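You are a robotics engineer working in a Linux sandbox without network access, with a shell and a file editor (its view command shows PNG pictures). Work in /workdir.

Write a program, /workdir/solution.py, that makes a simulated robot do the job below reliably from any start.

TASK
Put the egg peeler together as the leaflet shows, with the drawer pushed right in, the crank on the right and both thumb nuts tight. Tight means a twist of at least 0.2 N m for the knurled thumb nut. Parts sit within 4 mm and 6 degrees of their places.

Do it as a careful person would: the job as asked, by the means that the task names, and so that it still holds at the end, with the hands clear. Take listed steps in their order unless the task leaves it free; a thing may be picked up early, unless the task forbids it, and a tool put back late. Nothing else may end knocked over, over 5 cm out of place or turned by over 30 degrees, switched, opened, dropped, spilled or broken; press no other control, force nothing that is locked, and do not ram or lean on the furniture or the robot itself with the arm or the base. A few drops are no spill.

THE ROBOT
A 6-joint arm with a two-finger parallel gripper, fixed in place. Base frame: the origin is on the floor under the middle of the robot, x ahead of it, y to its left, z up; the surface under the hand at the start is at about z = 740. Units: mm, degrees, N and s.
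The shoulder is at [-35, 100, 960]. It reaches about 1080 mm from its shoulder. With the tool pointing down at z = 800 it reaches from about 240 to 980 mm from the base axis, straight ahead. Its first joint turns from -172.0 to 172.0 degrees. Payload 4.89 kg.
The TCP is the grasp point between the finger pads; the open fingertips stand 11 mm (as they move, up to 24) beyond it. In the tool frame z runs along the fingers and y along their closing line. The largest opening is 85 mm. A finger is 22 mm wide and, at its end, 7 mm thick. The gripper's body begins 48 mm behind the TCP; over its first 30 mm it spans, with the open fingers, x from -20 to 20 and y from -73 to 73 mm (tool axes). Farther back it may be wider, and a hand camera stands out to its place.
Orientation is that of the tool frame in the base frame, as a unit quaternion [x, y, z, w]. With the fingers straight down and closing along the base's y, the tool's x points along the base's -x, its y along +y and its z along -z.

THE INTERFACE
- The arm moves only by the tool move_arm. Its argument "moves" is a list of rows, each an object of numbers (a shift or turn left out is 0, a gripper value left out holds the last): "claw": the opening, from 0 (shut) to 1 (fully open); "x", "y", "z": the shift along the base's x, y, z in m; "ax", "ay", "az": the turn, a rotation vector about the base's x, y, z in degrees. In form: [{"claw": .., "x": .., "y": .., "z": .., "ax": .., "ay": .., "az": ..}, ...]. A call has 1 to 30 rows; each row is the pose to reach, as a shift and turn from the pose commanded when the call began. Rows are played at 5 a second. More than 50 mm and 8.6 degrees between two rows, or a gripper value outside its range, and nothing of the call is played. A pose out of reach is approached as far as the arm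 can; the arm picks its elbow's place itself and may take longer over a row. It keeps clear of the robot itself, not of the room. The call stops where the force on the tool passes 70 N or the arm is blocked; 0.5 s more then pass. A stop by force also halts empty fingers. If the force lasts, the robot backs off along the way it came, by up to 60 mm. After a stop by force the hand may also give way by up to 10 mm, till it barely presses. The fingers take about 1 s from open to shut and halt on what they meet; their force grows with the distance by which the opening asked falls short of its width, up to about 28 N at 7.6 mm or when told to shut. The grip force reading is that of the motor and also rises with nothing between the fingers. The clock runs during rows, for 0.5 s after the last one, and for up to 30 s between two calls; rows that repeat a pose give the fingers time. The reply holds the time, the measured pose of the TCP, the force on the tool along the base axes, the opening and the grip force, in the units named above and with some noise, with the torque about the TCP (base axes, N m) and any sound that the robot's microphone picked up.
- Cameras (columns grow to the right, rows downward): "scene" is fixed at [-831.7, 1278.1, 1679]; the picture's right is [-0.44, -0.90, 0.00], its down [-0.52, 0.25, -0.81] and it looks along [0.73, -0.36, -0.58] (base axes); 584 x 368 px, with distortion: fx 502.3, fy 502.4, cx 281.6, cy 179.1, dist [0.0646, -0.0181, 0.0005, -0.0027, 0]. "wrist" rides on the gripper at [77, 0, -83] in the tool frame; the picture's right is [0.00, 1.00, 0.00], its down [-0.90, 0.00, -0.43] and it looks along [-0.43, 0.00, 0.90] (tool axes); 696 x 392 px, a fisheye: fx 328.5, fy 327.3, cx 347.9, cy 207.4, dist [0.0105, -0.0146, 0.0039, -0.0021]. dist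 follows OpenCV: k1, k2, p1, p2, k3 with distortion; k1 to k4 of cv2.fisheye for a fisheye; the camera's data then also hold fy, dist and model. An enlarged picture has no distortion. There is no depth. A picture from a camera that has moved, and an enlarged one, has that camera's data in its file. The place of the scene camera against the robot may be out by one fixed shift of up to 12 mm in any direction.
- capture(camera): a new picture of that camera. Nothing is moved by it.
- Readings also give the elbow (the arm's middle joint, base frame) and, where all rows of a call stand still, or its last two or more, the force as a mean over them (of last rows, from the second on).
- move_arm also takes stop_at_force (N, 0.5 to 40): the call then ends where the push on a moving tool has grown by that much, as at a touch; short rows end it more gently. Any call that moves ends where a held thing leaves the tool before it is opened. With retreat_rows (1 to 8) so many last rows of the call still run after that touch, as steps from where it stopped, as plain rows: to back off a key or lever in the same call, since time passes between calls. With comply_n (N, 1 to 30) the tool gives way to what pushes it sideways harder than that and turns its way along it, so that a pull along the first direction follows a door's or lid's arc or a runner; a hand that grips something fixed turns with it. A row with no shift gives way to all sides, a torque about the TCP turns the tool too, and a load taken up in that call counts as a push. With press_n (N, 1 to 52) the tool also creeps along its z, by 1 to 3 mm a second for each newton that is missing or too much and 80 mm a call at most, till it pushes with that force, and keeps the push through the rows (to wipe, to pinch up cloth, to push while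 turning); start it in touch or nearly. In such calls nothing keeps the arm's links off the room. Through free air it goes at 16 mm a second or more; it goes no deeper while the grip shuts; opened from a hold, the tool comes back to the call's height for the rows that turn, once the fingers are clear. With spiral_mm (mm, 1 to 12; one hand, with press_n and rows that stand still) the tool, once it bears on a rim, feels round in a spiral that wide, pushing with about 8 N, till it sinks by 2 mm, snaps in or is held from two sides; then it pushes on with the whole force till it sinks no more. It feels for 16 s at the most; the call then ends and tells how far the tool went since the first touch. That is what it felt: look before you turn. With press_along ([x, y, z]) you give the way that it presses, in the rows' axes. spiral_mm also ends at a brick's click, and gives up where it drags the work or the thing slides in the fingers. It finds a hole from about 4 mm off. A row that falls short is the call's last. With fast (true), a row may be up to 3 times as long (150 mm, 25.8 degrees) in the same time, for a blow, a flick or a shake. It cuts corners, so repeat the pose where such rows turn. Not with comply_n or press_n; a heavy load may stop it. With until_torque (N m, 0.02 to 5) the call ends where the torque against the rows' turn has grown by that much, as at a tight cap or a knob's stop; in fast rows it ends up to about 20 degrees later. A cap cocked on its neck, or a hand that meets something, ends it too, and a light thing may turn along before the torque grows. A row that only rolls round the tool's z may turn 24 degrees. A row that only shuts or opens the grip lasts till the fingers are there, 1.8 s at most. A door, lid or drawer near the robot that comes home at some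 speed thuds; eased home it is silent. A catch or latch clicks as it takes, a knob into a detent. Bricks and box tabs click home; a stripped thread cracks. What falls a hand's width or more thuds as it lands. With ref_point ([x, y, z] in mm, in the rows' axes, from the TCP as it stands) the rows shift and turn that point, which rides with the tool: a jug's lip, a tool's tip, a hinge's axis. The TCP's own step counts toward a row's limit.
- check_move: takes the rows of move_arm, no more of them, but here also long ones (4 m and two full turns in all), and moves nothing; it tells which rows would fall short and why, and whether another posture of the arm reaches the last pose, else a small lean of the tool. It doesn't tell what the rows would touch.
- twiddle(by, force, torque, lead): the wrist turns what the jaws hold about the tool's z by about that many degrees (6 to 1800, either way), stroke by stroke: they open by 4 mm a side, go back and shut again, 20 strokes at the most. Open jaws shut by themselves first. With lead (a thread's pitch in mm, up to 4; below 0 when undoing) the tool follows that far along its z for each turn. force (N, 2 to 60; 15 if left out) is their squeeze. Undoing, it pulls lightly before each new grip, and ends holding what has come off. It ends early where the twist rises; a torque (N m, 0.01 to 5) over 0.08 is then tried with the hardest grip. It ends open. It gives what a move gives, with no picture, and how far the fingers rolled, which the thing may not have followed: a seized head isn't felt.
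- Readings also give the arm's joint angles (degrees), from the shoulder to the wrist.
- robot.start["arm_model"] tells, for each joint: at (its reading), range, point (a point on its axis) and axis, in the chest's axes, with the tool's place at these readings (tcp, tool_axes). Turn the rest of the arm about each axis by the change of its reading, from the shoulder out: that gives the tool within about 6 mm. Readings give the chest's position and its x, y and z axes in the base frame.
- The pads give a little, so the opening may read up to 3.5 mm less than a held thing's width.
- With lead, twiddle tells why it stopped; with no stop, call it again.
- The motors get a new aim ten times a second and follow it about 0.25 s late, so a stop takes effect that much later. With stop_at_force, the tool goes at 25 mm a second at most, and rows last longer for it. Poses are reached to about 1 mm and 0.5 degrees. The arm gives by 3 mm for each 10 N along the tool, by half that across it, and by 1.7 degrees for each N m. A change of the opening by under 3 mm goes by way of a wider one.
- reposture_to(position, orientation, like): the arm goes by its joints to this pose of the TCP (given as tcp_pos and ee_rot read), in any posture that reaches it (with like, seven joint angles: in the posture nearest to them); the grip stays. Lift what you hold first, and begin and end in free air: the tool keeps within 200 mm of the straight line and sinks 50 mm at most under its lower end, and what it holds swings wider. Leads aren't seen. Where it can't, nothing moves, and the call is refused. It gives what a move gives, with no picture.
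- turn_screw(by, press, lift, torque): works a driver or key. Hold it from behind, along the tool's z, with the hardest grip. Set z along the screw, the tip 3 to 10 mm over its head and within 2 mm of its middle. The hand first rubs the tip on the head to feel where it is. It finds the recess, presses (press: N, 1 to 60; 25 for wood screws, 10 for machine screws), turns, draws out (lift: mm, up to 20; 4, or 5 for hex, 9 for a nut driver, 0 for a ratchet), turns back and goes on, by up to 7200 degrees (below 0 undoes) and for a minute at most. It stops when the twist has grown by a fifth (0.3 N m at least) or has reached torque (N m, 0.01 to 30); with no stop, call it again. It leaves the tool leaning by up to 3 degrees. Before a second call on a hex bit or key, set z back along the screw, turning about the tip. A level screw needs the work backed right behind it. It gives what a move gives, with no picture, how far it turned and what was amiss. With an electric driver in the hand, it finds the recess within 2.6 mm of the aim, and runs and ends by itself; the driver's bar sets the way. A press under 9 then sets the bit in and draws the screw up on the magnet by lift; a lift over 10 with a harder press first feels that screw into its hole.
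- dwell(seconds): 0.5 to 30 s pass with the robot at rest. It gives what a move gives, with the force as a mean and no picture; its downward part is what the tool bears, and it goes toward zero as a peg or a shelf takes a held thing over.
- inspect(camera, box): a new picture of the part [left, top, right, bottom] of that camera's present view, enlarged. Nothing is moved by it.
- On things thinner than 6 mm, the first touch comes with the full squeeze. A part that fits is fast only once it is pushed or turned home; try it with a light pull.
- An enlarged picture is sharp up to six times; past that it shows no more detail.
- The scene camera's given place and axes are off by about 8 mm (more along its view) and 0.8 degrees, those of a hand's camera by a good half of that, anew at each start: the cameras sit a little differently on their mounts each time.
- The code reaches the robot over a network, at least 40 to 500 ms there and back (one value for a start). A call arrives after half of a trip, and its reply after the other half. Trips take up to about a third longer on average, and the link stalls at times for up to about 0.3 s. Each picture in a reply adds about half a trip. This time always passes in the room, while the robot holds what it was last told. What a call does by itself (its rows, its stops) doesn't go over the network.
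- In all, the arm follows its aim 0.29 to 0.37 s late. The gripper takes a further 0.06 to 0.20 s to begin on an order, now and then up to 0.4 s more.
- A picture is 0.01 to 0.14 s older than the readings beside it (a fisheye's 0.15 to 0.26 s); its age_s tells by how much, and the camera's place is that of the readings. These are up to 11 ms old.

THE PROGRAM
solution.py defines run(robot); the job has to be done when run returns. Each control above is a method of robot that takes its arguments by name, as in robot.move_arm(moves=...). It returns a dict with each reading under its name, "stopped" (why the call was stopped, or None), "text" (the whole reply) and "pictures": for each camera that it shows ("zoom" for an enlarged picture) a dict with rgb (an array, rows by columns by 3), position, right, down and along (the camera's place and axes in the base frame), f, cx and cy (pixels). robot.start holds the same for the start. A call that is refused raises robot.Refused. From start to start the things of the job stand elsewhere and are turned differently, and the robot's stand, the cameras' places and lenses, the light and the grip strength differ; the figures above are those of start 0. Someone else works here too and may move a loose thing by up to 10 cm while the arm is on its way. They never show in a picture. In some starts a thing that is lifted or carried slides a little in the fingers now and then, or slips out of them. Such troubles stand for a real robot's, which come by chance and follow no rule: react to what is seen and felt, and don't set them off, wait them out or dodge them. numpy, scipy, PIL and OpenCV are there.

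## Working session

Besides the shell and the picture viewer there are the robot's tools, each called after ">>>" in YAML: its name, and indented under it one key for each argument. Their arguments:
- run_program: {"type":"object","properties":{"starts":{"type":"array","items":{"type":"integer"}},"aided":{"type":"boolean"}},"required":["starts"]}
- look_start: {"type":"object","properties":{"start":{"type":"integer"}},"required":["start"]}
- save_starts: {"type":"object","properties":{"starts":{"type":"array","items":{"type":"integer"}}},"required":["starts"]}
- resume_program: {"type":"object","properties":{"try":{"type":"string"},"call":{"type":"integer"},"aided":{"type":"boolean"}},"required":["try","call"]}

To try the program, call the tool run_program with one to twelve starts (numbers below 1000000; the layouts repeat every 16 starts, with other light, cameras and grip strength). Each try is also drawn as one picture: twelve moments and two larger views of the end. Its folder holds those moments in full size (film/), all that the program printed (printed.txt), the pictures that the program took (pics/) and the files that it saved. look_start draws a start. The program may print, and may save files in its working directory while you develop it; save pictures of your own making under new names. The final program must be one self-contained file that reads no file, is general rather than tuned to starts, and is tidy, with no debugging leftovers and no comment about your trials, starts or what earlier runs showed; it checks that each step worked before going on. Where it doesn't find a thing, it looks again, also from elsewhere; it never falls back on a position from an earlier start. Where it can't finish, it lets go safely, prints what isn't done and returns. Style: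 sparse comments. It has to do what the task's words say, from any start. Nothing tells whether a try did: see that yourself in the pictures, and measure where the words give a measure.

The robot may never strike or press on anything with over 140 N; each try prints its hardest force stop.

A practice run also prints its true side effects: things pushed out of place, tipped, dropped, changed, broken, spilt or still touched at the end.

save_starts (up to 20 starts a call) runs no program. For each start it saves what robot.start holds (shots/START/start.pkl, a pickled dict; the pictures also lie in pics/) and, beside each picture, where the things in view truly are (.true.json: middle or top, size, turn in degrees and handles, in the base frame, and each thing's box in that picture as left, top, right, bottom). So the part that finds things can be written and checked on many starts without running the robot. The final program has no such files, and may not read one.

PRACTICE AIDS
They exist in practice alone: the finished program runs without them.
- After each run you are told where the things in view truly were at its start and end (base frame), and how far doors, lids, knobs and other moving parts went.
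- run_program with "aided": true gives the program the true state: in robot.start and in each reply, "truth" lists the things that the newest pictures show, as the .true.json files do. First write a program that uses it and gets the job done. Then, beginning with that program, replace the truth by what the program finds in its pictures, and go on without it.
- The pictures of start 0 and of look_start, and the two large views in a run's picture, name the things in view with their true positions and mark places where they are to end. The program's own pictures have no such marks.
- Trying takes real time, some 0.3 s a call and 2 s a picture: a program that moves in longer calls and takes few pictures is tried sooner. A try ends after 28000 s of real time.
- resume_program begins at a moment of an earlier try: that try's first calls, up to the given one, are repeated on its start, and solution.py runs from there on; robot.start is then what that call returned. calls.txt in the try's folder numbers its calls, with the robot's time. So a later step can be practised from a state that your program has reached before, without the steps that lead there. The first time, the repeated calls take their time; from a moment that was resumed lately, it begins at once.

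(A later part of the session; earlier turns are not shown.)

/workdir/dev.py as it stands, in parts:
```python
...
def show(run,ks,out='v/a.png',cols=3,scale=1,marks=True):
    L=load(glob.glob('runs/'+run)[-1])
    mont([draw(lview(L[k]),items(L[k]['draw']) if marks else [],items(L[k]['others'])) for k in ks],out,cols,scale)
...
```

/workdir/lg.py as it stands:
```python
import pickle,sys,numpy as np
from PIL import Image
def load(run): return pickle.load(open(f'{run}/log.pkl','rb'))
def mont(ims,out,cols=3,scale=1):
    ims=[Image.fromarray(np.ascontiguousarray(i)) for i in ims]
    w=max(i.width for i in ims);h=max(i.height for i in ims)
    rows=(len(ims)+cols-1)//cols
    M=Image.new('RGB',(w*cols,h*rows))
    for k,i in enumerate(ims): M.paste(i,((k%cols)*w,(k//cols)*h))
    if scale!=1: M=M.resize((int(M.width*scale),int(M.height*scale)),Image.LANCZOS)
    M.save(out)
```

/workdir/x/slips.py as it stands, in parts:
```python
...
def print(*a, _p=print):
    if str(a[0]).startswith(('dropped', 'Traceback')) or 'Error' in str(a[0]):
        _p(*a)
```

```bash
cd /workdir; cat src/i_hand.py src/h_plan.py
```

```text
# ---------------------------------------------------------------- picking, carrying and seating

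PLAY_IN_HAND = {SPIRAL: (2, 2, 2, 4, 2, 3), PIPE: (0.5, 0.2, 0.7, 0.4, 1, 2), DRAWER: (2, 0.3, 1.5, 1, 2, 0.3),
                FUNNEL: (0.7, 0.2, 1, 0.3, 1, 0), NUT: (0.7, 0.1, 0.3, 0, 1, 0), ROLLER: (2, 0.1, 2, 0, 3, 0.1)}
SPINDLES = {PIPE: Z, SPIRAL: X}


class Hand:
    def __init__(self, bench):
        self.bench, self.arm, self.held = bench, bench.arm, None

    def pinches(self, width):
        return max(width - 4.5, 1.5) < self.arm.gap < width + 3.5

    def hang(self, *targets):
        """How far the hand, its wrist or what it holds reach under the tool: now, upright or at a target."""
        depths = [24.0]
        for T in (self.arm.aim, *targets):
            depths += [T[2, 3] - lowest(T, MAX_GAP), T[2, 3] - self.arm.wrist_balls(T)[:, 2].min() + WRIST_RADIUS]
            for t in (T, upright(T) if lean(T) > STEEP else T) if self.held else ():
                depths.append(T[2, 3] - footprint(self.held.shape, t @ self.held.T)[:, 2].min())
        return max(depths)

    def cruise(self, *targets):
        """The tool's level at which it passes over everything."""
        return self.bench.top + 22 + self.hang(*targets)

    def travel(self, target, **options):
        self.arm.travel(self.arm.within_reach(target), self.cruise(target), rest=2, **options)

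    def nudge(self, shift, force):
        """Shifts the tool slowly along the frame's axes, till it meets that force."""
        self.arm.move(pose(*self.bench.F[:3, :3] @ shift) @ self.arm.aim, step=0.35, stop_at_force=force)

    def spot(self, part):
        """Measures the part in a close picture."""
        (shape, T), others = part, self.bench.things(part)
        view, turns = self.arm.look(footprint(shape, T, 15)), bool(KINDS[shape].period or lean(T) > 20)
        level, axes = levelled(shape, T)
        guess = scan(level, axes, [view], (8, 8, 0, 0, 0, 4 * turns), (1, 1, 1, 1, 1, 0.5), others)
        fit = refine(level, guess, [view], (3, 3, 0, 3 * (shape is SPIRAL), 0, 2 * turns), others)
        note('spot', shape.name, fit, untwist(inv(axes) @ fit.T), view=view, draw=[(shape, fit.T @ level.local)])  #dev
        if fit.support < (0.35 if shape is SPIRAL else 0.42 if part.fallen else 0.55):
            raise Trouble(f'the {shape.name} is not where it was')
        part.T = fit.T @ level.local

    def pick(self, transfer):
        arm, part, grip = self.arm, transfer.part, transfer.grip
        symmetry = inv(part.T) @ transfer.source
        self.travel(transfer.source @ grip.T @ pose(z=-100), gap=grip.width + PICK_PLAY)
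        self.spot(part)
        part.T = part.T @ symmetry
        goal = part.T @ grip.T
        arm.go(goal @ pose(z=-65), rest=0)
        stopped = arm.move(goal, step=5, stop_at_force=5)
        note('descend', stopped, untwist(inv(goal) @ arm.T), arm.force)  #dev
        if stopped:
            if (inv(goal) @ arm.T)[2, 3] < -3:
                tips = rectangle((-8, 8), (-arm.gap / 2 - 4, arm.gap / 2 + 4)) + tip_length(arm.gap) * Z
                part.bumps = np.vstack([part.bumps, np.insert(apply(arm.T, tips), 3, 0, axis=1)])
                raise Trouble(f'the fingers met something above the {part.shape.name}')
            arm.go(arm.aim @ pose(z=-1.5))
        arm.grip(0)
        note('grip', arm.gap, grip.width, arm.reading['finger_force'], arm.force)  #dev
        if not self.pinches(grip.width):
            raise Trouble(f'the fingers missed the {part.shape.name}')
        self.held = Held(part, grip)
        self.held.pinch = twist(untwist(inv(arm.T) @ goal) * [1, 0, 1, 0, 1, 0]) @ self.held.pinch
        self.bench.loose.remove(part)
        bottom, top = arm.aim, raised(arm.aim, 30)
        if arm.move(top, step=5, stop_at_force=14, rest=3) and arm.move(top, step=2, stop_at_force=14, rest=3):
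            arm.move(bottom, step=2, stop_at_force=20)
            self.bench.loose.append(part)
            self.let_go()
            raise Trouble(f'the {part.shape.name} does not come up')
        part.bumps = part.bumps[:0]
        note('lifted', arm.gap, arm.force, arm.torque)  #dev

    def let_go(self):
        arm, width = self.arm, self.held.grip.width
        self.held = None
        arm.grip(width + RELEASE_PLAY)
        arm.go(arm.within_reach(arm.aim @ pose(z=-70)), step=20)

    def measure_held(self, view):
        """Updates how the part lies in the fingers, where it may have slid."""
        held = self.held
        shape = held.shape
        if not self.pinches(held.grip.width):
            raise Trouble(f'the {shape.name} is not in the fingers')
        play = PLAY_IN_HAND.get(shape, (1, 0.1, 0.4, 0.2, 1, 0.1))
        slide = np.array([1, 0, held.grip.width > 10, 0, held.grip.width > 10 and shape is not DRAWER, 0])
        if held.part.fallen:
            play = np.maximum(play, slide * [2, 0, 2, 0, 3, 0] + [0, 0, 0, 1.5, 0, 0])
        start = view.hand @ held.pinch
        fits = [refine(held, start, [view], play)]
        for angle in range(-24, 25, 3) if shape in SPINDLES else (0,):
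            spun = start @ twist(np.r_[0, 0, 0, angle * held.local[:3, :3] @ SPINDLES.get(shape, Z)])
            slid = scan(held, spun, [view], slide * [10, 0, 12, 0, 14, 0], [1] * 6)
            fits.append(refine(held, slid, [view], np.maximum(play, 2.5 * slide)))

        def merit(fit):
            return fit.count * (fit.support - 0.4 + 0.07 * (fit is fits[0]) - 0.005 * norm(untwist(inv(start) @ fit.T)))
        fit = max(fits, key=merit)
        note('held', shape.name, fits[0], untwist(inv(start) @ fits[0].T), *([] if fit is fits[0] else ['SLID', fit, untwist(inv(start) @ fit.T)]), view=view, draw=[(held, fit.T)])  #dev
        if fit.support > 0.3:
            held.pinch = inv(view.hand) @ fit.T

    def present(self, seat, height):
        """Carries the part over its seat and checks on both it and the frame."""
        arm, bench, held = self.arm, self.bench, self.held
        for measured in (False, True):
            self.travel(bench.F @ pose(-0.4 * seat[0, 3], 0, height) @ seat @ inv(held.T))
            view = arm.look(whole=held.shape is not DRAWER)
            self.measure_held(view)
            others = [*bench.built()[1:], (held.shape, view.hand @ held.T)]
            fit = refine(FRAME, bench.F, [view], (2, 2, 0, 0, 0, 0.5), others)
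            note('frame', fit, untwist(inv(bench.F) @ fit.T), view=view, draw=[(FRAME, fit.T)], others=others)  #dev
            shift = norm(untwist(inv(bench.F) @ fit.T)[[0, 1, 5]] * [1, 1, 2])
            if measured or fit.count < 60 or fit.support > 0.5 and shift < 1.8:
                return
            if not bench.follow_frame(bench.F, self.hang()):
                raise Trouble('the frame is not where it was')

    def lower(self, P, entry, tip=(0, 0, 0), tolerance=0.15):
        """Lowers the part to P, circling lightly where it bears; its tip meets its guides entry mm above P.

        Returns whether it went in.
        """
        arm, held = self.arm, self.held
        target, point = apply(P, tip), apply(held.T, tip)
        clear = max(entry, self.bench.top - target[2]) + 14
        arm.square_up(raised(P @ inv(held.T), clear), tolerance)
        seated, weight, moment = arm.aim.copy(), arm.force, arm.torque
        seated[:3, 3] = target - arm.T[:3, :3] @ point

        def offset():
            return apply(arm.T, point) - target

        def sink(level, step, force):
            stopped = arm.move(pose(*centre, level) @ seated, step=step, stop_at_force=force, rest=3)
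            note('sunk', bool(stopped), offset(), untwist(inv(P) @ arm.T @ held.T)[3:], arm.force - weight, (arm.torque - moment) @ arm.T[:3, :3])  #dev
            return stopped or (arm.force - weight)[2] > 2 or abs((arm.torque - moment) @ arm.T[:3, 1]) > 0.09

        centre, radii = np.zeros(2), [1.3, 2.0, 2.7, 1.6, 2.3, 3.0]
        arm.go(raised(seated, clear), rest=0)
        blocked, deep, rim = sink(entry + 4, 5, 4), 0, -np.inf
        while offset()[2] > 1.5 and deep < 3:
            inside = offset()[2] < entry - 5
            rim = max(rim, offset()[2]) if blocked and not inside else -np.inf
            if blocked:
                if not radii:
                    break
                radius, level, deep = radii.pop(0), max(offset()[2] - 1.2, rim - 3), deep + inside
                circle = [pose(*radius * direction(a)[:2], level) @ seated for a in np.linspace(0, 360, int(5.5 * radius) + 1)]
                caught = arm.move(*circle, pose(z=level) @ seated, stop_at_force=7, rest=0)
                centre = offset()[:2] if caught else np.zeros(2)
                note('circled', radius, bool(caught), offset())  #dev
            depth = 3 if blocked and not inside else 14 if inside else 7
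            blocked = sink(max(offset()[2] - depth, rim - 5.5, -1.5), 2.5 if inside else 1, 6 if inside else 3)
        if offset()[2] < max(entry - 5, 1.5):
            return True
        arm.move(raised(arm.aim, clear - offset()[2]), step=5, stop_at_force=14)
        return False

    def set_down(self, P):
        """Puts the held part on the table or back on its rest; failing that, on what it meets there."""
        arm, part = self.arm, self.held.part
        self.travel(raised(P @ inv(self.held.T), self.bench.top - P[2, 3] + 30))
        self.measure_held(arm.look(whole=True))
        if not self.lower(P, 16 if part.shape in (PIPE, GUARD, FUNNEL) else 10, tolerance=0.4):
            arm.move(raised(P @ inv(self.held.T), -2), step=2, stop_at_force=3)
            P, part.fallen = arm.T @ self.held.T, True
        part.T = P
        self.bench.loose.append(part)
        self.let_go()

    def confirm(self, shape, seat):
        """Checks in pictures from two sides that the part sits in the frame; returns its measured seat."""
        arm, bench = self.arm, self.bench
        P, others, views = bench.F @ seat, bench.built(), []
        centre, box = apply(P, shape.points.mean(0)), footprint(shape, P, 12)
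        yaw, turn = tool_angles(arm.aim)[0], 40 if shape is DRAWER else 70
        if lean(arm.aim) < STEEP and norm(arm.aim[:3, 3] - centre) < 220:
            arm.go(arm.within_reach(raised(arm.aim, 40)), rest=2)
            views.append(arm.look(box))
        else:
            yaw = heading(bench.F) + 90 if shape is DRAWER else arm.outward(centre)
        for side in sorted((yaw + turn, yaw - turn), key=lambda side: abs(wrap(side - arm.outward(centre)))):
            T = arm.viewpoint(centre, 230, side, 10, bench.top + 91) if len(views) < 2 else None
            if T is not None:
                self.travel(T, gap=MAX_GAP)
                views.append(arm.look(box))
        guesses = [P @ pose(roll=roll) for roll in range(-30, 31, 6)] if shape is SPIRAL else [P]
        guess = max(guesses, key=lambda T: refine(shape, T, views, (1, 0.5, 0.5, 2, 0, 0), others, (1.0,)).support)
        fit = refine(shape, guess, views, (3, 3, 3, 2, 2, 2), others, (3, 2, 1.2, 0.7, 0.4, 0.3))
        if fit.support < 0.7 and shape not in (SPIRAL, DRAWER):
            other = settle(shape, guess, views, others)
            note('  settled', fit, other, untwist(inv(P) @ other.T))  #dev
            fit = other if other.support > fit.support + 0.12 else fit
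        note('confirm', shape.name, fit, untwist(inv(P) @ fit.T), deviation(shape, fit.T, P), view=views[0], draw=[(shape, fit.T)], others=others)  #dev
        note('  second', view=views[-1], draw=[(shape, fit.T)], others=others)  #dev
        if fit.support < (0.3 if shape in (SPIRAL, DRAWER) else 0.45) or deviation(shape, fit.T, P) > 4:
            raise Trouble(f'the {shape.name} does not sit in its place')
        return inv(bench.F) @ fit.T


# ---------------------------------------------------------------- planning room for the drawer

MOVING_COST = {DRAWER: 2.5, NUT: 1.5, BAR: 1.3, ROLLER: 2.0, SPIRAL: 3.0, FUNNEL: 6.0}


class FramePlan:
    """Where to walk the frame to, so that its front is free and within reach, and which parts to put aside for it.

    The frame is too heavy to lift. It turns in steps about pivots near its middle, so each step may also shift it.
    """
    CELL, HALF, TURN, TURNS = 5.0, 36, 7.5, 48

    def __init__(self, bench):
        self.bench, self.parts = bench, [part for part in bench.loose if part.shape in MOVING_COST]
        self.grid = grid = Grid([bench.F[:3, 3]], self.CELL * (self.HALF + 64), self.CELL)
        at = bench.grid.index(grid.xy)
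        standing = [footprint(*part) for part in bench.loose if part.shape not in MOVING_COST]
        tall = np.any([bench.unknown[at], *map(grid.hull, standing)], 0)
        masks = [tall | ~bench.open[at], tall, *(grid.hull(footprint(*part)) for part in self.parts)]
        self.spectra = fft.rfft2(np.array(masks, np.float32))
        self.inner = slice(64, 64 + 2 * self.HALF + 1)
        self.centres = grid.xy[self.inner, self.inner]
        self.bits = 1 << np.arange(len(self.parts))
        costs = [MOVING_COST[part.shape] + part.stubborn for part in self.parts]
        self.weights = ((np.arange(1 << len(self.parts))[:, None] & self.bits) > 0) @ costs
        _, _, cost, mask = (a[self.HALF, self.HALF] for a in self.layer(0, 3))
        self.cost, self.path = cost + self.weights[mask], []
        if self.cost > 1:
            mask = self.search(mask)
        self.aside = [part for part, bit in zip(self.parts, self.bits) if mask & bit]

    def overlap(self, yaw, *rectangles):
        """For each place of the frame, the area that each mask has within these rectangles of the frame's."""
        middle = pose(*self.centres[self.HALF, self.HALF], 0, yaw)
        stamp = np.any([self.grid.hull(apply(middle, rectangle(*r))) for r in rectangles], 0).astype(np.float32)
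        areas = fft.irfft2(self.spectra * fft.rfft2(fft.ifftshift(stamp)).conj())
        return np.rint(areas[:, self.inner, self.inner]) * self.CELL ** 2

    def layer(self, turn, margin):
        """For one heading: the cost of passing and the parts in the way, and the same for staying there."""
        yaw = heading(self.bench.F) + turn * self.TURN
        x, y = WALL_OUT + margin, HALF_DEPTH + margin
        body = self.overlap(yaw, ((-x, x), (-y, y)))
        about = self.overlap(yaw, ((-x - 35, x + 35), (-y - 35, y + 35)))
        way = self.overlap(yaw, ((-100 - margin, 100 + margin), (-196 - margin, 0)), ((-22 - margin, 22 + margin), (-232 - margin, 0)))
        air = self.overlap(yaw, ((-105, 105), (-270, 0)), ((0, 170 + margin), (-15, 95)))

        def radius(x, y):
            return norm(self.centres + apply(pose(yaw=yaw), (x, y, 0))[:2] - self.bench.arm.shoulder[:2])
        passing = body[0] / 100 + about[0] / 1e5 + 0.05 * (radius(0, 0) - 880).clip(0)
        beyond = np.max([radius(0, 0) - 850, radius(0, -215) - 910, radius(-POST_X, -POST_Y) - 890,
                         radius(POST_X, -POST_Y) - 890, 420 - radius(0, -270)], 0) + margin
        staying = way[0] / 10 + (air[1] + about[1]) / 1000 + 2 * beyond.clip(0) + 0.01 * (beyond + 40).clip(0)
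        blocking = way[2:] > 0
        for i, part in enumerate(self.parts):
            blocking[i] = blocking[i] & (part.shape is not DRAWER) | (air[2 + i] > 0) & (part.shape is FUNNEL)
            pinch = apply(part.T, (0, -70 * (part.shape is DRAWER), 0))[:2]
            local = (pinch - self.centres) @ pose(yaw=yaw)[:2, :2]
            room = norm((np.abs(local) - [WALL_OUT, HALF_DEPTH]).clip(0))
            staying += ~blocking[i] * (0.008 * (80 - room).clip(0))
            blocking[i] |= room < 36 + margin
        return passing, np.tensordot(self.bits, body[2:] > 0, 1), staying, np.tensordot(self.bits, blocking, 1)

    def shifts(self, turn):
        """The cells by which a step may shift the frame: more across its panels than along them."""
        cells = np.array(list(itertools.product(range(-2, 3), repeat=2)))
        local = cells * self.CELL @ pose(yaw=heading(self.bench.F) + turn * self.TURN)[:2, :2]
        return cells[norm(local / [5.5, 12.0]) <= 1]

    def search(self, best_mask):
        """Sweeps through the headings once for each grip, carrying along which parts each way disturbs."""
        passing, touched, staying, blocking = map(np.array, zip(*(self.layer(turn, 9) for turn in range(self.TURNS))))
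        cost, mask = np.full(passing.shape, np.inf), np.zeros(passing.shape, int)
        cost[0, self.HALF, self.HALF] = 0
        sweeps = []
        for _ in range(4):
            results = [self.sweep(cost + 1, mask.copy(), sense, passing, touched) for sense in (1, -1)]
            totals = [c + self.weights[m] for c, m, _ in results]
            which = (totals[1] < totals[0]).astype(int)
            cost, mask = (np.choose(which, [result[k] for result in results]) for k in (0, 1))
            sweeps.append((which, [result[2] for result in results]))
            total = cost + staying + self.weights[mask | blocking]
            end = np.unravel_index(total.argmin(), total.shape)
            if total[end] < self.cost:
                self.cost, self.path = total[end], self.trace(end, sweeps)
                best_mask = mask[end] | blocking[end]
        return best_mask

    def sweep(self, cost, mask, sense, passing, touched):
        came = np.full(cost.shape + (2,), 99, np.int8)
        for k in range(self.TURNS + self.TURNS // 2):
            a, b = k * sense % self.TURNS, (k + 1) * sense % self.TURNS
            padded, marks = np.pad(cost[a], 2, constant_values=np.inf), np.pad(mask[a], 2)
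            for shift in self.shifts((k + 0.5) * sense):
                window = tuple(slice(2 - d, 2 - d + len(cost[a])) for d in shift)
                c, m = padded[window] + passing[b] + 0.09 + 0.004 * shift @ shift, marks[window] | touched[b]
                better = c + self.weights[m] < cost[b] + self.weights[mask[b]]
                cost[b][better], mask[b][better], came[b][better] = c[better], m[better], shift
        return cost, mask, came

    def trace(self, state, sweeps):
        """The way to a state, as (sense, pose) after each step."""
        path = []
        for which, came in sweeps[::-1]:
            sense, came = 1 - 2 * which[state], came[which[state]]
            while came[state][0] != 99:
                turn, *cell = state
                path.append((sense, pose(*self.centres[tuple(cell)], self.bench.table, heading(self.bench.F) + turn * self.TURN)))
                state = ((turn - sense) % self.TURNS, *(cell - came[state]))
        return path[::-1]
```

```bash
cd /workdir; cat src/g_grips.py src/f_bench.py
```

```text
# ---------------------------------------------------------------- choosing a grip

PICK_PLAY, RELEASE_PLAY = 12.0, 8.0


def hand_boxes(gap):
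    """Half of the hand as boxes that run back from a front face: x range, y range, front."""
    tip, half = tip_length(gap), gap / 2
    return np.array([(-11, 11, half, half + 7, tip), (-11, 11, half, half + 14, tip - 8),
                     (-18, 18, half, half + 30, tip - 36), (-20, 20, 0, 58 + 0.18 * gap, -48),
                     (-55, 38, 0, 32, -70), (-28, 28, 0, 38, -70), (0, 100, 0, 25, -65), (-70, 70, 0, 70, -185)])


def lowest(T, gap):
    """The level of the hand's lowest corner."""
    x0, x1, _, y1, front = hand_boxes(gap).T
    return T[2, 3] + (np.minimum(T[2, 0] * x0, T[2, 0] * x1) - abs(T[2, 1]) * y1 + T[2, 2] * front).min()


def clearance(T, gap, points, table):
    """The least distance of the hand at T from the points and from the table."""
    x0, x1, y0, y1, front = hand_boxes(gap).T
    points = points[norm(points[:, :2] - T[:2, 3] + 80 * T[:2, 2]) < 170]
    x, y, z = ((points[:, :3] - T[:3, 3]) @ T[:3, :3]).T[..., None].astype(np.float32)
    gaps = np.array([np.maximum(x0 - x, x - x1), np.maximum(y0 - abs(y), abs(y) - y1), z - front])
    distance = np.sqrt((gaps.clip(0) ** 2).sum(0)) + gaps.max(0).clip(None, 0) - points[:, 3:]
    return min(distance.min(initial=np.inf), lowest(T, gap) - table + 1)


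def wrist_clearance(balls, points, table):
    """The same for the wrist, with each point taken as the top of a column."""
    apart = (balls[:, None] - points[:, :3]).clip([-np.inf, -np.inf, 0])
    return min((norm(apart) - points[:, 3]).min(), balls[:, 2].min() - table) - WRIST_RADIUS


class Grip:
    """A pinch, in the part's axes; the fingertips reach depth beyond its point."""

    def __init__(self, point, yaw, width, depth, pitch=0.0, roll=0.0, cost=0.0):
        self.width, self.pitch, self.cost = width, pitch, cost
        self.pinch = tool(point, yaw, pitch, roll)
        self.ahead = tip_length(width) - depth
        self.T = self.pinch @ pose(z=-self.ahead)


def upright_grips(point, yaws, width, depth, pitches, slack=0.0, cost=0.0):
    """Grips whose lowest corner is level with that of the unpitched one, give or take the slack."""
    return [Grip(point, yaw, width, depth - max(0.0, 11 * np.sin(np.radians(abs(pitch))) - slack), pitch, cost=cost)
            for yaw in yaws for size in pitches for pitch in {size, -size}]


def steep_grips(yaw, width, *rows):
    """Grips for a part that has fallen over, each given as pitch, height and depth."""
    return [Grip((0, 0, z), yaw, width, depth, sign * pitch, cost=0.5 + abs(pitch % 90 - 45) / 60)
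            for pitch, z, depth in rows for sign in (-1, 1)]


def flat_grips():
    """Across the whole height of a guard that lies on its face."""
    return [Grip((x, 0, 37.5), yaw, 75, depth, roll=roll, cost=0.5 + abs(x) / 60 + (6 - depth) / 8)
            for x in (0, -25, 25, -50, 50) for depth in (2, 6) for yaw in (0, 180) for roll in (-90, 90)]


def round_grips(xs, yaws):
    return [Grip((x, 0, 0), yaw, 29.6, depth, pitch, cost=0.1 * (8 - depth) + 0.02 * abs(x - xs[0]))
            for x in xs for yaw in yaws for depth in (8, 4) for pitch in range(-24, 25, 8)]


def rolled(grip, shape, roll):
    turn = rolled_over(shape, pose(), roll)
    grip.pinch, grip.T = turn @ grip.pinch, turn @ grip.T
    return grip


def slanting_grips():
    """For a bar that lies on its side: it is stood on end, taken by its other faces and laid flat."""
    return [rolled(Grip((-x * sign, 0, 13), 0, width, depth, pitch * sign, cost=0.5 + abs(x - 20) / 40), BAR, roll)
            for width, depth, pitch, roll in ((18, 3, 45, 0), (16, 3, 45, 90), (16, 9, 0, 90))
            for sign in (-1, 1) for x in (20, 0, 45)]


FLIPS = [pose(), pose(yaw=180)]
ALL_ROUND = [pose(yaw=yaw) for yaw in range(0, 360, 15)]
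SYMMETRIES = {DRAWER: [pose()], SPIRAL: [pose()], GUARD: FLIPS, PIPE: FLIPS, NUT: ALL_ROUND, FUNNEL: ALL_ROUND,
              BAR: [rolled_over(BAR, flip, roll) for flip in FLIPS for roll in (0, 180)],
              ROLLER: [flip @ pose(roll=roll) for flip in FLIPS for roll in range(-36, 37, 6)]}
GRIPS = {
    DRAWER: upright_grips((0, -70.75, 21), (0, 180), 24.5, 12, (0, 10, 20), 2),
    ROLLER: round_grips((0,), (0,)),
    SPIRAL: [rolled(grip, SPIRAL, roll) for roll in range(-180, 180, 8) for grip in round_grips((25,), (0, 180))],
    BAR: [grip for x in (0, -20, 20, -36, 36)
          for grip in upright_grips((x, 0, 8), (0,), 18, 5, (0, 8, 16, 24), 0, abs(x) / 40)] + slanting_grips(),
    NUT: upright_grips((0, 0, 9.5), (0,), 24.6, 5.5, (0, 10, 20, 30), 2)
    + steep_grips(0, 24.6, (45, 12.3, 4.8), (60, 13, 5), (75, 13.5, 5), (90, 14, 5), (110, 9, 5), (135, 2.4, 4.8),
                  (155, 4.5, 5), (180, 5.5, 5.5))
    + [Grip((0, 0, 7.35), 90, 14.7, 5, roll=roll, cost=1.5) for roll in (-90, 90)],
    GUARD: upright_grips((-12, 0, 61), (0,), 3.6, 14, (0, 10, 20), 5) + flat_grips(),
    PIPE: upright_grips((0, 0, 82), (90,), 19.2, 7.5, (0, 8, 16, 24), 5)
    + steep_grips(90, 19.2, (35, 80, 4), (45, 77, 1), (60, 85.5, 3.5), (75, 85, 6)),
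    FUNNEL: upright_grips((0, 0, 54), (0,), 52.6, 10, (0, 8, 16, 24), 5)
    + steep_grips(0, 52.6, *((pitch, 52, 10) for pitch in (34, 45, 60, 75, 90, 110, 135, 155, 180)))}


class Transfer:
    """The best way to take a part to one of several poses, each given with its cost."""

    def __init__(self, bench, part, targets, lift, grips=None):
        self.bench, self.part, self.cost = bench, part, np.inf
        on_rest = part.fallen or part.shape is ROLLER and part.T[2, 3] > bench.table + 18
        here, there = np.vstack([bench.obstacles(part, not on_rest), part.bumps]), bench.obstacles(part)
        covered = part.fallen and bench.covered(part)
        sources = [(part.T @ symmetry, 20.0 * covered) for symmetry in SYMMETRIES[part.shape]]
        floor = bench.table + STAND_TOP * (part.fallen and bench.wood[bench.grid.index(part.centre)])
        for grip in sorted(grips or GRIPS[part.shape], key=lambda grip: grip.cost + 0.03 * abs(grip.pitch)):
            limit = self.cost - grip.cost
            first, source = self.best(sources, grip, PICK_PLAY, here, floor, 40, limit)
            second, target = self.best(targets, grip, RELEASE_PLAY, there, bench.table, lift, limit - first)
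            if first + second < limit:
                self.cost, self.grip, self.source, self.target = grip.cost + first + second, grip, source, target

    def best(self, options, grip, play, points, floor, lift, limit):
        arm, best = self.bench.arm, (np.inf, None)
        for P, cost in options:
            T = P @ grip.T
            back, cost = T @ pose(z=-65), cost + 0.03 * max(lean(T), 2 * lean(T) - 45)
            if cost < min(limit, best[0]) and all(arm.reaches(t, 8, 166) for t in (T, raised(T, lift), back)):
                room = clearance(T, grip.width + play, points, floor)
                if lean(T) > STEEP:
                    balls = np.vstack([arm.wrist_balls(T), arm.wrist_balls(back)])
                    room = min(room, wrist_clearance(balls, points, self.bench.table) - 4)
                cost += 0.3 * max(0.0, 4 - room) ** 2 + 0.02 * max(0.0, 15 - room) + abs(arm.posture(T)[1]) / 1000
                best = min(best, (cost, P), key=lambda option: option[0])
        return best


class Held(Turned):
    """A part in the fingers, in the axes of the pinch."""

    def __init__(self, part, grip):
        super().__init__(part.shape, inv(grip.pinch))
        self.part, self.grip, self.pinch = part, grip, pose(z=grip.ahead)

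    @property
    def T(self):
        """The part in the tool's axes."""
        return self.pinch @ self.local


# ---------------------------------------------------------------- what lies where

WOOD_TOP, STAND_TOP = 23.0, 6.0
# A fallen part is righted in stages. These are the pitches and rolls at which it may be let go, with their costs.
STAGES = {NUT: [(12, 0, 0.3), (24, 0, 0.6), (80, 0, 2.3), (90, 0, 2), (100, 0, 2.3), (180, 0, 8)],
          FUNNEL: [(90, 0, 2), (180, 0, 8)], BAR: [(90, 0, 2), (0, 90, 2)]}


class Part:
    """A loose part. A fallen one may lie any way up; bumps are where the fingers met something on the way to it."""

    def __init__(self, shape, T, fallen=False):
        self.shape, self.T, self.fallen, self.stubborn, self.bumps = shape, T, fallen, 0.0, np.zeros((0, 4))

    def __iter__(self):
        return iter((self.shape, self.T))

    @property
    def centre(self):
        return apply(self.T, middle(self.shape))

    def matches(self, other):
        return self.shape is other.shape and norm(self.centre - other.centre) < 10

    def found_at(self, T, table):
        """Takes the pose, of those that look alike, which is nearest to a plain rest or to the last one."""
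        shape, kind = self.shape, KINDS[self.shape]
        if shape is ROLLER:
            T = pose(*T[:3, 3], heading(T), -np.degrees(np.arcsin(T[2, 0])))
        if not kind.period:
            T = pose(*T[:3, 3], bearing(T[:, 2]), tilt(T))
        if shape in (GUARD, BAR):
            T = min(T, rolled_over(shape, T, 180), key=lambda T: norm((T - self.T)[:2, 3]) - 200 * T[2, 2])
        height = min(np.add([kind.on_table[2, 3], *kind.heights], table), key=lambda z: abs(z - T[2, 3]))
        rest = pose(*apply(T, middle(shape))[:2], height, heading(T)) @ pose(*-middle(shape)[:2])
        self.fallen = norm(apply(rest, shape.points) - apply(T, shape.points)).max() > 3
        self.T = T if self.fallen else rest


def frame_box(F):
    return apply(F, list(itertools.product((-WALL_OUT, WALL_OUT), (-HALF_DEPTH, HALF_DEPTH), (0, WALL_TOP))))


class Bench:
    """The frame, the parts in it and about it, and maps of the rest of the table."""

    def __init__(self, arm):
        self.arm, self.F, self.loose, self.fitted, self.astray = arm, None, [], [], []
        self.missing = [kind.shape for kind in KINDS.values() for _ in range(kind.count)]
        self.tours, self.calibrated = 0, False

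    @property
    def table(self):
        return TABLE if self.F is None else self.F[2, 3]

    @property
    def top(self):
        """The level of the highest thing that the hand passes over."""
        return max(apply(T, shape.points)[:, 2].max() for shape, T in self.built())

    def built(self):
        return [(FRAME, self.F), *((shape, self.F @ T) for shape, T in self.fitted)]

    def things(self, but=None):
        return [*self.built()[but is FRAME:], *(part for part in self.loose if part is not but)]

    def tour(self):
        """Whole pictures from three arcs over the table; each tour takes them from other places."""
        arm, views = self.arm, []
        aside, inward = (0, 11, -11, 22, -22)[self.tours % 5], 50 * (self.tours % 2)
        self.tours += 1
        for radius, pitch, fan in ((520, -3, (-28, 0, 28)), (690, 0, (22, 0, -22)), (865, 8, (-30, -10, 10, 30))):
            for angle in np.add(fan, aside):
                T = arm.within_reach(tool(arm.polar(radius - inward, angle, TABLE + 310), arm.middle + angle, pitch))
                if views:
                    arm.go(T, rest=2)
                else:
                    arm.travel(T, TABLE + 310, gap=6, rest=2)
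                views.append(arm.look())
        return views

    def views(self, centre, points, sides, hang=None):
        """Pictures of the points. A held part hangs so far under the tool; without one the fingers are opened."""
        arm, views = self.arm, []
        floor = max(TABLE + 230, self.top + 36 + (hang or 24) if self.calibrated else 0)
        for turn, pitch, distance in sides:
            T = arm.viewpoint(centre, distance, arm.outward(centre) + turn, pitch, floor)
            if T is not None:
                arm.travel(T, floor + 20, gap=None if hang else MAX_GAP, rest=2)
                views.append(arm.look(points))
        return views

    def frame_views(self, F, sides, hang=None):
        return self.views(apply(F, 90 * Z), footprint(FRAME, F, 15 * self.calibrated), sides, hang)

    def find_frame(self, wide):
        """Finds the frame and, by it, how the camera sits on the hand."""
        centre = self.arm.polar(720, 0, TABLE)
        rough = Survey(wide, TABLE, centre).frame(Grid([centre], 620, 3))
        if rough is None:
            return []
        views = self.frame_views(rough, ((-140, -30, 280), (-75, 0, 250), (0, -25, 340), (0, 15, 240), (75, 0, 250)))
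        fit = calibrate(rough, views[2::-1] + views[3:], wide)
        note('calibrate', fit)  #dev
        if fit.support > 0.5:
            self.F, self.arm.mount, self.calibrated = fit.T, fit.mount, True
        return views

    def follow_frame(self, guess, hang=None):
        """Measures the frame anew near the guess; returns whether it is there."""
        views = self.frame_views(guess, ((-75, 0, 230), (0, -10, 260), (75, 0, 230)), hang)
        T = scan(FRAME, guess, views, (30, 30, 0, 0, 0, 12), (2, 2, 1, 1, 1, 1.5))
        others = [(shape, T @ seat) for shape, seat in self.fitted]
        fit = refine(FRAME, T, views, (5, 5, 0, 0, 0, 3), others)
        note('follow', fit, untwist(inv(guess) @ fit.T))  #dev
        if fit.support > 0.45:
            self.F = fit.T
        return fit.support > 0.45

    def survey(self, needed):
        """Finds the frame and the loose parts, and looks again from elsewhere while a needed one is missing."""
        wide, placed = [], False
        for _ in range(3):
            wide += self.tour()
            if not placed:
                placed = self.calibrated and self.follow_frame(self.F)
            if not placed:
                self.calibrated = False
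                self.find_frame(wide)
                placed = self.calibrated
            if placed:
                self.read(wide)
                if not any(map(self.lost, needed)):
                    return
        if not placed:
            raise Trouble('the frame is not to be seen')

    def of(self, shape):
        return [part for part in self.loose if part.shape is shape]

    def lost(self, shape):
        return len(self.of(shape)) < self.missing.count(shape)

    def book(self, shape, seat):
        self.fitted.append((shape, seat))
        self.missing.remove(shape)
        self.astray = [part for part in self.astray if self.lost(part.shape)]

    def read(self, views):
        centre, before = self.arm.polar(720, 0, self.table), self.loose
        grid = self.grid = Grid([centre], 620, 3)
        survey = Survey(views, self.table, centre)
        survey.mask(frame_box(self.F))
        radius = norm(grid.xy - self.arm.shoulder[:2])
        allowed = (radius > 330) & (radius < 1200) & ~grid.hull(footprint(FRAME, self.F, 3))
        self.loose = [Part(*found) for found in survey.parts(self.missing, grid, allowed, self.built())]
        note('loose', [(p.shape.name, untwist(p.T)[[0, 1, 2, 5]].round(1).tolist()) for p in self.loose])  #dev
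        self.astray += [part for part in before if part.fallen or self.lost(part.shape) and not any(map(part.matches, self.loose))]
        known = [part for part in before if part not in self.astray]
        for part in list(self.astray):
            if self.seek(part, known, views) or not self.lost(part.shape):
                self.astray.remove(part)
                known.append(part)
        self.map_table(Survey(views, self.table, centre))

    def seek(self, part, known, views):
        """Looks for a part that may have fallen: in the wide pictures, and then closely."""
        shape, last, fits = part.shape, np.r_[part.centre[:2], self.table], []
        kept = [other for other in self.loose if other.shape is not shape or any(map(other.matches, known))]
        others, places = [*self.built(), *kept], [last, *(last + 330 * direction(a) for a in range(0, 360, 60))]
        places[1:1] = [other.centre for other in self.loose if other not in kept]
        for place in places:
            near = sorted(views[-20:], key=lambda view: norm(view.on_level(0.8 * view.centre, self.table) - place))
            if 300 < norm(place[:2] - self.arm.shoulder[:2]) < 1200 and all(fit.merit < 0.14 for fit in fits):
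                fits.append(Survey(near[:5], self.table, place).seek(KINDS[shape], place, 250, others))
                note('seek wide', shape.name, fits[-1], fits[-1].merit, apply(fits[-1].T, middle(shape)), lean(fits[-1].T))  #dev
        hints = [fit.T for fit in sorted(fits, key=lambda fit: -fit.merit)[:2] if fit.merit > 0.06]
        if any(self.examine(part, T, 80, others) for T in hints) or self.examine(part, part.T, 140, others):
            self.loose = [*kept, part]
            return True
        return False

    def examine(self, part, guess, radius, others):
        """Finds a part, any way up, within the radius of the guess, in pictures from several sides."""
        shape, centre = part.shape, apply(guess, middle(part.shape))
        centre[2] = self.table + 15 if radius > 100 else centre[2]
        size = max(radius, radius - 50 + norm(shape.points - middle(shape)).max())
        sides = [(turn, pitch, 200 + size / 2) for turn, pitch in ((-100, 12), (0, -25), (0, 18), (100, 12))]
        views = self.views(centre, centre + rectangle((-size, size), (-size, size)), sides)
        if len(views) < 2:
            return False
        fit = Survey(views, self.table, centre).seek(KINDS[shape], centre, radius, others, [guess])
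        note('seek close', shape.name, fit, fit.merit, apply(fit.T, middle(shape)), fit.T[:3, 2], view=views[0], draw=[(shape, fit.T)])  #dev
        for view in views[1:]: note('  also', view=view, draw=[(shape, fit.T)])  #dev
        if fit.merit > 0.13:
            part.found_at(fit.T, self.table)
        return fit.merit > 0.13

    def map_table(self, survey):
        """Tells the open table from wooden rests and from unknown things, which count as tall."""
        grid, base = self.grid, self.arm.shoulder * [1, 1, 0]
        boxes = [frame_box(self.F), *(footprint(*part) for part in self.loose)]
        wood = ndimage.binary_opening(survey.share(grid.level(self.table + 12), WOOD) > 0.5, disc(1))
        labels, _ = ndimage.label(wood)
        near = labels[grid.distance(grid.hull(np.vstack(boxes))) < 60]
        self.wood = ndimage.binary_fill_holes(wood & np.isin(labels, near))
        known = np.any([self.wood, *(grid.hull(footprint(*thing)) for thing in self.things())], 0)
        bare = survey.bare(grid)
        table = areas(ndimage.binary_opening(bare, disc(4))) * grid.cell ** 2 > 30000
        other = ~table & (grid.distance(known) > 16) & (grid.distance(survey.screened(grid, boxes)) > 8)
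        labels, _ = ndimage.label(other, np.ones((3, 3)))
        rough = np.bincount(labels.ravel(), ~bare.ravel())[labels] * grid.cell ** 2
        centres = np.array([T[:3, 3] for _, T in self.things()])
        beyond = grid.hull(np.vstack([*boxes, base + 1.8 * (centres - base)]))
        unknown = areas((labels > 0) & (rough > 3000) & beyond) * grid.cell ** 2 > 3000
        unknown = np.any([unknown[grid.index(base[:2] + k * (grid.xy - base[:2]))] for k in np.arange(1, 0.8, -0.01)], 0)
        self.unknown = (grid.distance(grid.distance(unknown) > 60) > 60) & beyond & ~known
        self.open = beyond & ~self.unknown & ~self.wood
        heights = np.minimum(60 + 2.0 * grid.distance(~self.unknown), 270)
        self.tall = np.dstack([grid.xy, self.table + heights, 0 * heights])[::3, ::3][self.unknown[::3, ::3]]

    def obstacles(self, but=None, wood=True):
        """Points with radii that outline all things."""
        points = [np.c_[apply(T, shape.points), shape.radii] for shape, T in self.things(but)]
        if wood:
            points.append(np.insert(self.grid.level(self.table + WOOD_TOP)[self.wood][::3], 3, 0, axis=1))
        return np.vstack([*points, self.tall])

    def covered(self, part):
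        """Whether another loose part reaches over this one."""
        own = apply(part.T, part.shape.points)
        points = np.vstack([own[:0], *(apply(other.T, other.shape.points) for other in self.loose if other is not part)])
        return (self.grid.hull(own)[self.grid.index(points)] & (points[:, 2] > own[:, 2].max() + 5)).any()

    def free_places(self, part, frames):
        """Poses on the open table for the part, with costs, away from the frame at any of these poses."""
        grid, shape, kind = self.grid, part.shape, KINDS[part.shape]
        taken = np.any([~self.open, *(grid.hull(footprint(FRAME, F)) for F in frames)], 0)
        taken |= norm(grid.xy - self.arm.shoulder[:2]) > 960
        if shape is not DRAWER:
            front = -250 if DRAWER in self.missing else -80
            taken |= grid.hull(apply(frames[-1], rectangle((-170, 170), (front, 65))))
        for other in self.loose:
            if other.fallen and other is not part:
                taken |= grid.hull(footprint(*other, 50))
                taken |= grid.hull(apply(self.F, rectangle((-230, 230), (-480, 0)))) & (other.shape is GUARD)
        room = grid.distance(np.any([taken, *(grid.hull(footprint(*thing)) for thing in self.things(part))], 0))
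        elbow = grid.distance(np.any([self.unknown, *(grid.hull(footprint(FRAME, F)) for F in (self.F, frames[-1]))], 0))
        cells = grid.level(self.table)[::4, ::4].reshape(-1, 3)
        cells = cells[np.abs(norm(cells[:, :2] - self.arm.shoulder[:2]) - 645) < 245]
        low, high = np.sort(footprint(shape, kind.on_table), axis=0)[[0, -1]]
        patch = rectangle(*(np.linspace(a, b, 2 + int((b - a) / 15)) for a, b in zip(low[:2], high[:2])))
        rests = [(kind.on_table, 0)]
        for (pitch, roll, extra), sign in itertools.product(STAGES.get(shape, ()) if part.fallen else (), (-1, 1)):
            rest = tipped(shape, sign * pitch, sign * roll)
            no_gain = tilt(rest) > 45 and norm(np.abs(rest[2, :3]) - np.abs(part.T[2, :3])) < 0.7
            rests.append((rest, extra + 7 * no_gain))
        places, far, wide = [], 760 if part.fallen else 840, 70 if part.fallen else 35
        for yaw in range(0, 360, 15 if kind.period else 45):
            T = pose(yaw=yaw)
            margin = room[grid.index(cells[:, None] + apply(T, patch))].min(1)
            pinch = cells + apply(T, (0, -70 * (shape is DRAWER), 0))
            cost = (1.4 * (1 - margin / wide).clip(0) + 0.03 * (100 - elbow[grid.index(pinch)]).clip(0)
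                    + norm(cells - part.T[:3, 3]) / 600 + 0.01 * (norm(pinch - self.arm.polar(0, 0, self.table)) - far).clip(0))
            order = np.argsort(cost + 100 * (margin <= 10))
            order = order[np.sort(np.unique(cells[order] // 100, axis=0, return_index=True)[1])[:4]]
            for i, (rest, extra) in itertools.product(order[margin[order] > 10], rests):
                P = pose(*cells[i]) @ T @ rest
                awkward = 1 + P[:3, 2] @ direction(self.arm.outward(cells[i])) + 3 * ((P.T @ part.T)[2, 2] > 0.8)
                places.append((P, cost[i] + extra + awkward * (lean(P) > 45)))
        return sorted(places, key=lambda place: place[1])[:None if part.fallen else 30]
```

```bash
cd /workdir; grep -n -A6 "take spray pipe" runs/020_start104/log.txt | cut -c1-220 | head -40; cat dev.py | head -80; cat x/slips.py x/devlog.py
```

```text
107: 227  635.4 take spray pipe 0.11 0 [88.89  0.01  0.02] [ 8.62 -0.   -0.  ]
108- 229  640.6 spot spray pipe <0.49 n331> [ 0.52  1.08 -0.    0.   -0.   -0.33] #35
109- 229  640.6 TROUBLE the spray pipe is not where it was 
110- 256  685.1 follow <0.81 n1444> [-0.22 -0.    0.   -0.   -0.    0.  ]
111- 256  685.1 loose [('water funnel', [803.0, 214.9, 739.2, -0.0]), ('rubber roller', [592.6, 642.0, 760.5, 160.4]), ('rubber roller', [614.1, 702.1, 760.5, 160.4]), ('spray pipe', [577.3, 126.6, 745.2, -1.4]), ('feed 
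112- 256  685.1 STEP spray pipe
113: 256  685.1 take spray pipe 0.11 0 [88.63  0.    0.02] [ 8.62 -0.   -0.  ]
114- 258  711.0 spot spray pipe <0.51 n331> [ 4.15  0.76 -0.    0.   -0.   -0.08] #36
115- 258  711.0 TROUBLE the spray pipe is not where it was 
116- 285  755.0 follow <0.82 n1466> [-0.04 -0.    0.   -0.   -0.    0.04]
117- 285  755.0 loose [('water funnel', [801.2, 214.8, 739.2, -0.0]), ('rubber roller', [613.9, 701.7, 760.5, 160.4]), ('rubber roller', [593.0, 641.1, 760.5, 160.5]), ('spray pipe', [583.5, 125.9, 745.2, 178.9]), ('feed
118- 285  755.0 STEP spray pipe
119: 285  755.0 take spray pipe 0.11 0 [88.95  0.02 -0.  ] [ 8.66 -0.   -0.  ]
120- 287  778.4 spot spray pipe <0.51 n331> [ 1.92 -1.39 -0.   -0.    0.   -0.36] #37
121- 287  778.4 TROUBLE the spray pipe is not where it was 
122- 287  778.4 FAILED spray pipe
import glob,pickle,sys,json,time
src=''.join(open(f).read() for f in sorted(glob.glob('/workdir/src/[a-z]_*.py')))
exec(compile(src,'/workdir/src_all.py','exec'),globals())
open('/workdir/src_all.py','w').write(src)
from lg import load,mont
def xview(l,mount=np.eye(4)):
    r=l[2]; H=np.eye(4); H[:3,:3]=Rotation.from_quat(r['ee_rot']).as_matrix(); H[:3,3]=r['tcp_pos']
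    return View(l[1],H,r['finger_gap'],mount)
def draw(view,items,others=(),scale=1,im=None):
    im=cv2.resize(view.rgb,None,fx=scale,fy=scale,interpolation=cv2.INTER_CUBIC) if im is None else im
    for shape,T in items:
        p=Probes(shape,T,view,2,others)
        if not p.count: continue
        off,good=p.offsets(np.maximum(.4*p.scale,.7))
        for uv,o,g,s in zip(p.uv,off,good,p.scale):
            c=(0,255,0) if g>.4 and abs(o)<max(.6*s,1) else (255,0,0)
            cv2.circle(im,tuple(int(round(x*16)) for x in (uv+.5)*scale-.5),16,c,-1,cv2.LINE_AA,4)
    return im
np.set_printoptions(precision=2,suppress=True,linewidth=170)
def note(*a,**k): pass
SH={s.name:s for s in (FRAME,*KINDS)}
def lview(e):
    v=View.__new__(View); v.__dict__.update(e['view']); v.rgb=cv2.imdecode(e['jpg'],1); v.tones=np.log(cv2.GaussianBlur(v.rgb.astype(np.float32),(0,0),0.9)+25); return v
def items(l): return [(SH[n],T) for n,T in l]
def show(run,ks,out='v/a.png',cols=3,scale=1,marks=True):
    L=load(glob.glob('runs/'+run)[-1])
    mont([draw(lview(L[k]),items(L[k]['draw']) if marks else [],items(L[k]['others'])) for k in ks],out,cols,scale)
KEY={'shell drawer':'drawer','rubber roller':'rubber roller','feed spiral':'spiral','bearing bar':'bar','thumb nut':'nut','splash guard':'guard','spray pipe':'pipe','water funnel':'water funnel','frame':'frame'}
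def truth_of(e,i=0):
    n,T=e['draw'][i]
    c=[t for t in e['truth'].values() if KEY[n] in t['name']]
    return min(c,key=lambda t:norm(t['centre']-T[:3,3])) if c else None
MID={'shell drawer':(0,-11,17),'rubber roller':(0,0,0),'feed spiral':(25,-19.5,0),'bearing bar':(0,0,8),'thumb nut':(0,0,7.5),'splash guard':(0,0,37.5),'spray pipe':(0,0,44.5),'water funnel':(0,0,33),'frame':(0,0,77.5)}


# ---- development harness: lets parts go in mid-carry
_DROP = DROPCFG
class _Slipper(_Spy):
    job, rng, done, armed = None, None, set(), None

    def move_arm(s, **k):
        job = s.job
        held = job and job.hand.held
        plain = _Spy.__getattr__(s, 'move_arm')
        if not held:
            s.armed = None
            return plain(**k)
        if s.armed is None:
            s.armed = -1
            if s.step not in s.done and s.rng.random() < _DROP.get(held.shape.name, 0) and held.shape is s.shape:
                s.armed = int(s.rng.integers(7, 9 + 12))
                s.done.add(s.step)
        rows = k['moves']
        if s.armed < 0:
            return plain(**k)
        if s.armed >= len(rows) and 'stop_at_force' in k:
            s.armed = max(0, s.armed - len(rows))
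            return plain(**k)
        n = min(s.armed, len(rows) - 1)
        s.armed = -1
        rows = [dict(r) for r in (rows + [rows[-1]] * 3)[:n + 2]]
        rows += [dict(rows[-1]) for _ in range(2)]
        for r in rows[n:]:
            r['claw'] = min(1.0, (held.grip.width + 7) / 85)
        plain(moves=rows[:30])
        r = dict(plain(moves=[dict(claw=0.0)] * 4))
        note('DROPPED', held.shape.name, n, np.array(r['tcp_pos']))
        r['stopped'] = 'the held thing left the tool'
        return r


def run(robot):
    spy = _Slipper(robot)
    try:
        job = Job(spy)
        spy.job, spy.rng = job, np.random.default_rng(int(robot.start['pictures']['scene']['rgb'].sum()))
        failed = []
        for step in job.steps():
            spy.step, spy.shape = step[:2]
            pickle.dump(_log, open('log.pkl', 'wb'))
            if step[1].name not in _DROP:
                continue
            if step[0] == 'funnel' and 'spray pipe' in failed or step[0] == 'spray pipe' and any('bar' in f for f in failed) or 'nut' in step[0] and step[0].replace('nut', 'bar') in failed:
                continue
            if not job.persist(*step):
                failed.append(step[0])
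                note('FAILED', step[0])
                job.withdraw()
                job.bench.missing.remove(step[1])
                job.bench.astray = []
        job.withdraw()
        print('dropped', sorted(spy.done), 'failed', failed)
    except Exception:
        note('CRASH', traceback.format_exc())
        print(traceback.format_exc()[-300:])
    pickle.dump(_log, open('log.pkl', 'wb'))


def print(*a, _p=print):
    if str(a[0]).startswith(('dropped', 'Traceback')) or 'Error' in str(a[0]):
        _p(*a)


# ---- development log
import pickle, time, traceback
np.set_printoptions(precision=2, suppress=True, linewidth=200)
_log, _state = [], dict(calls=0, t=0, truth={})
_file = open('log.txt', 'w')


def _fmt(a):
    if isinstance(a, Fit):
        return f'<{a.support:.2f} n{a.count}>'
    if isinstance(a, float):
        return f'{a:.2f}'
    return str(a).replace('\n', ' | ')


def note(*a, view=None, draw=(), others=()):
    tag = ''
    if view is not None:
        k = len(_log)
        tag = f' #{k}'
        def plain(items):
            return [(s.part.shape.name, T @ s.local) if isinstance(s, Held) else (s.name, T) for s, T in items]
        _log.append(dict(name=a[0], jpg=cv2.imencode('.jpg', view.rgb, [1, 96])[1], draw=plain(draw), others=plain(others),
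                         view={n: v for n, v in vars(view).items() if n not in ('rgb', 'tones')}, truth=dict(_state['truth'])))
    _file.write(f"{_state['calls']:4d} {_state['t']:6.1f} " + ' '.join(map(_fmt, a)) + tag + '\n')
    _file.flush()


class _Spy:
    def __init__(s, robot):
        s.robot, s.Refused, s.start = robot, robot.Refused, robot.start

    def __getattr__(s, n):
        def f(**k):
            r = getattr(s.robot, n)(**k)
            _state['calls'] += 1
            _state['t'] = r.get('t', _state['t'])
            if 'truth' in r and n in ('capture', 'inspect'):
                _state['truth'] = {(t['name'], i): t for i, t in enumerate(r['truth'])}
            for key in r:
                if 'sound' in key or 'heard' in key:
                    note('SOUND', r[key])
            if r.get('stopped') and 'as much as was asked' not in r['stopped']:
                note('STOPPED', r['stopped'])
            return r
        return f


_run = run


def run(robot):
    try:
        _run(_Spy(robot))
    except Exception:
        note('CRASH', traceback.format_exc())
        print(traceback.format_exc()[-300:])
    pickle.dump(_log, open('log.pkl', 'wb'))
```

```bash
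cd /workdir; python -c "
from dev import *
show('020_start104',[35,36,37],cols=2)
L=load('runs/020_start104')
for k in (35,36):
    print(L[k]['draw'][0][1][:3,3], [(t['name'],t['centre'],t.get('turn')) for t in L[k]['truth'].values() if 'pipe' in t['name'] or 'stand' in t['name']])
"
```

```text
[581.46 127.32 745.23] [('copper spray pipe', [581.0, 131.0, 790.0], None), ('drying stand', [581.0, 91.0, 752.0], None)]
[581.42 127.29 745.23] [('copper spray pipe', [581.0, 131.0, 790.0], None), ('drying stand', [581.0, 91.0, 752.0], None)]
```

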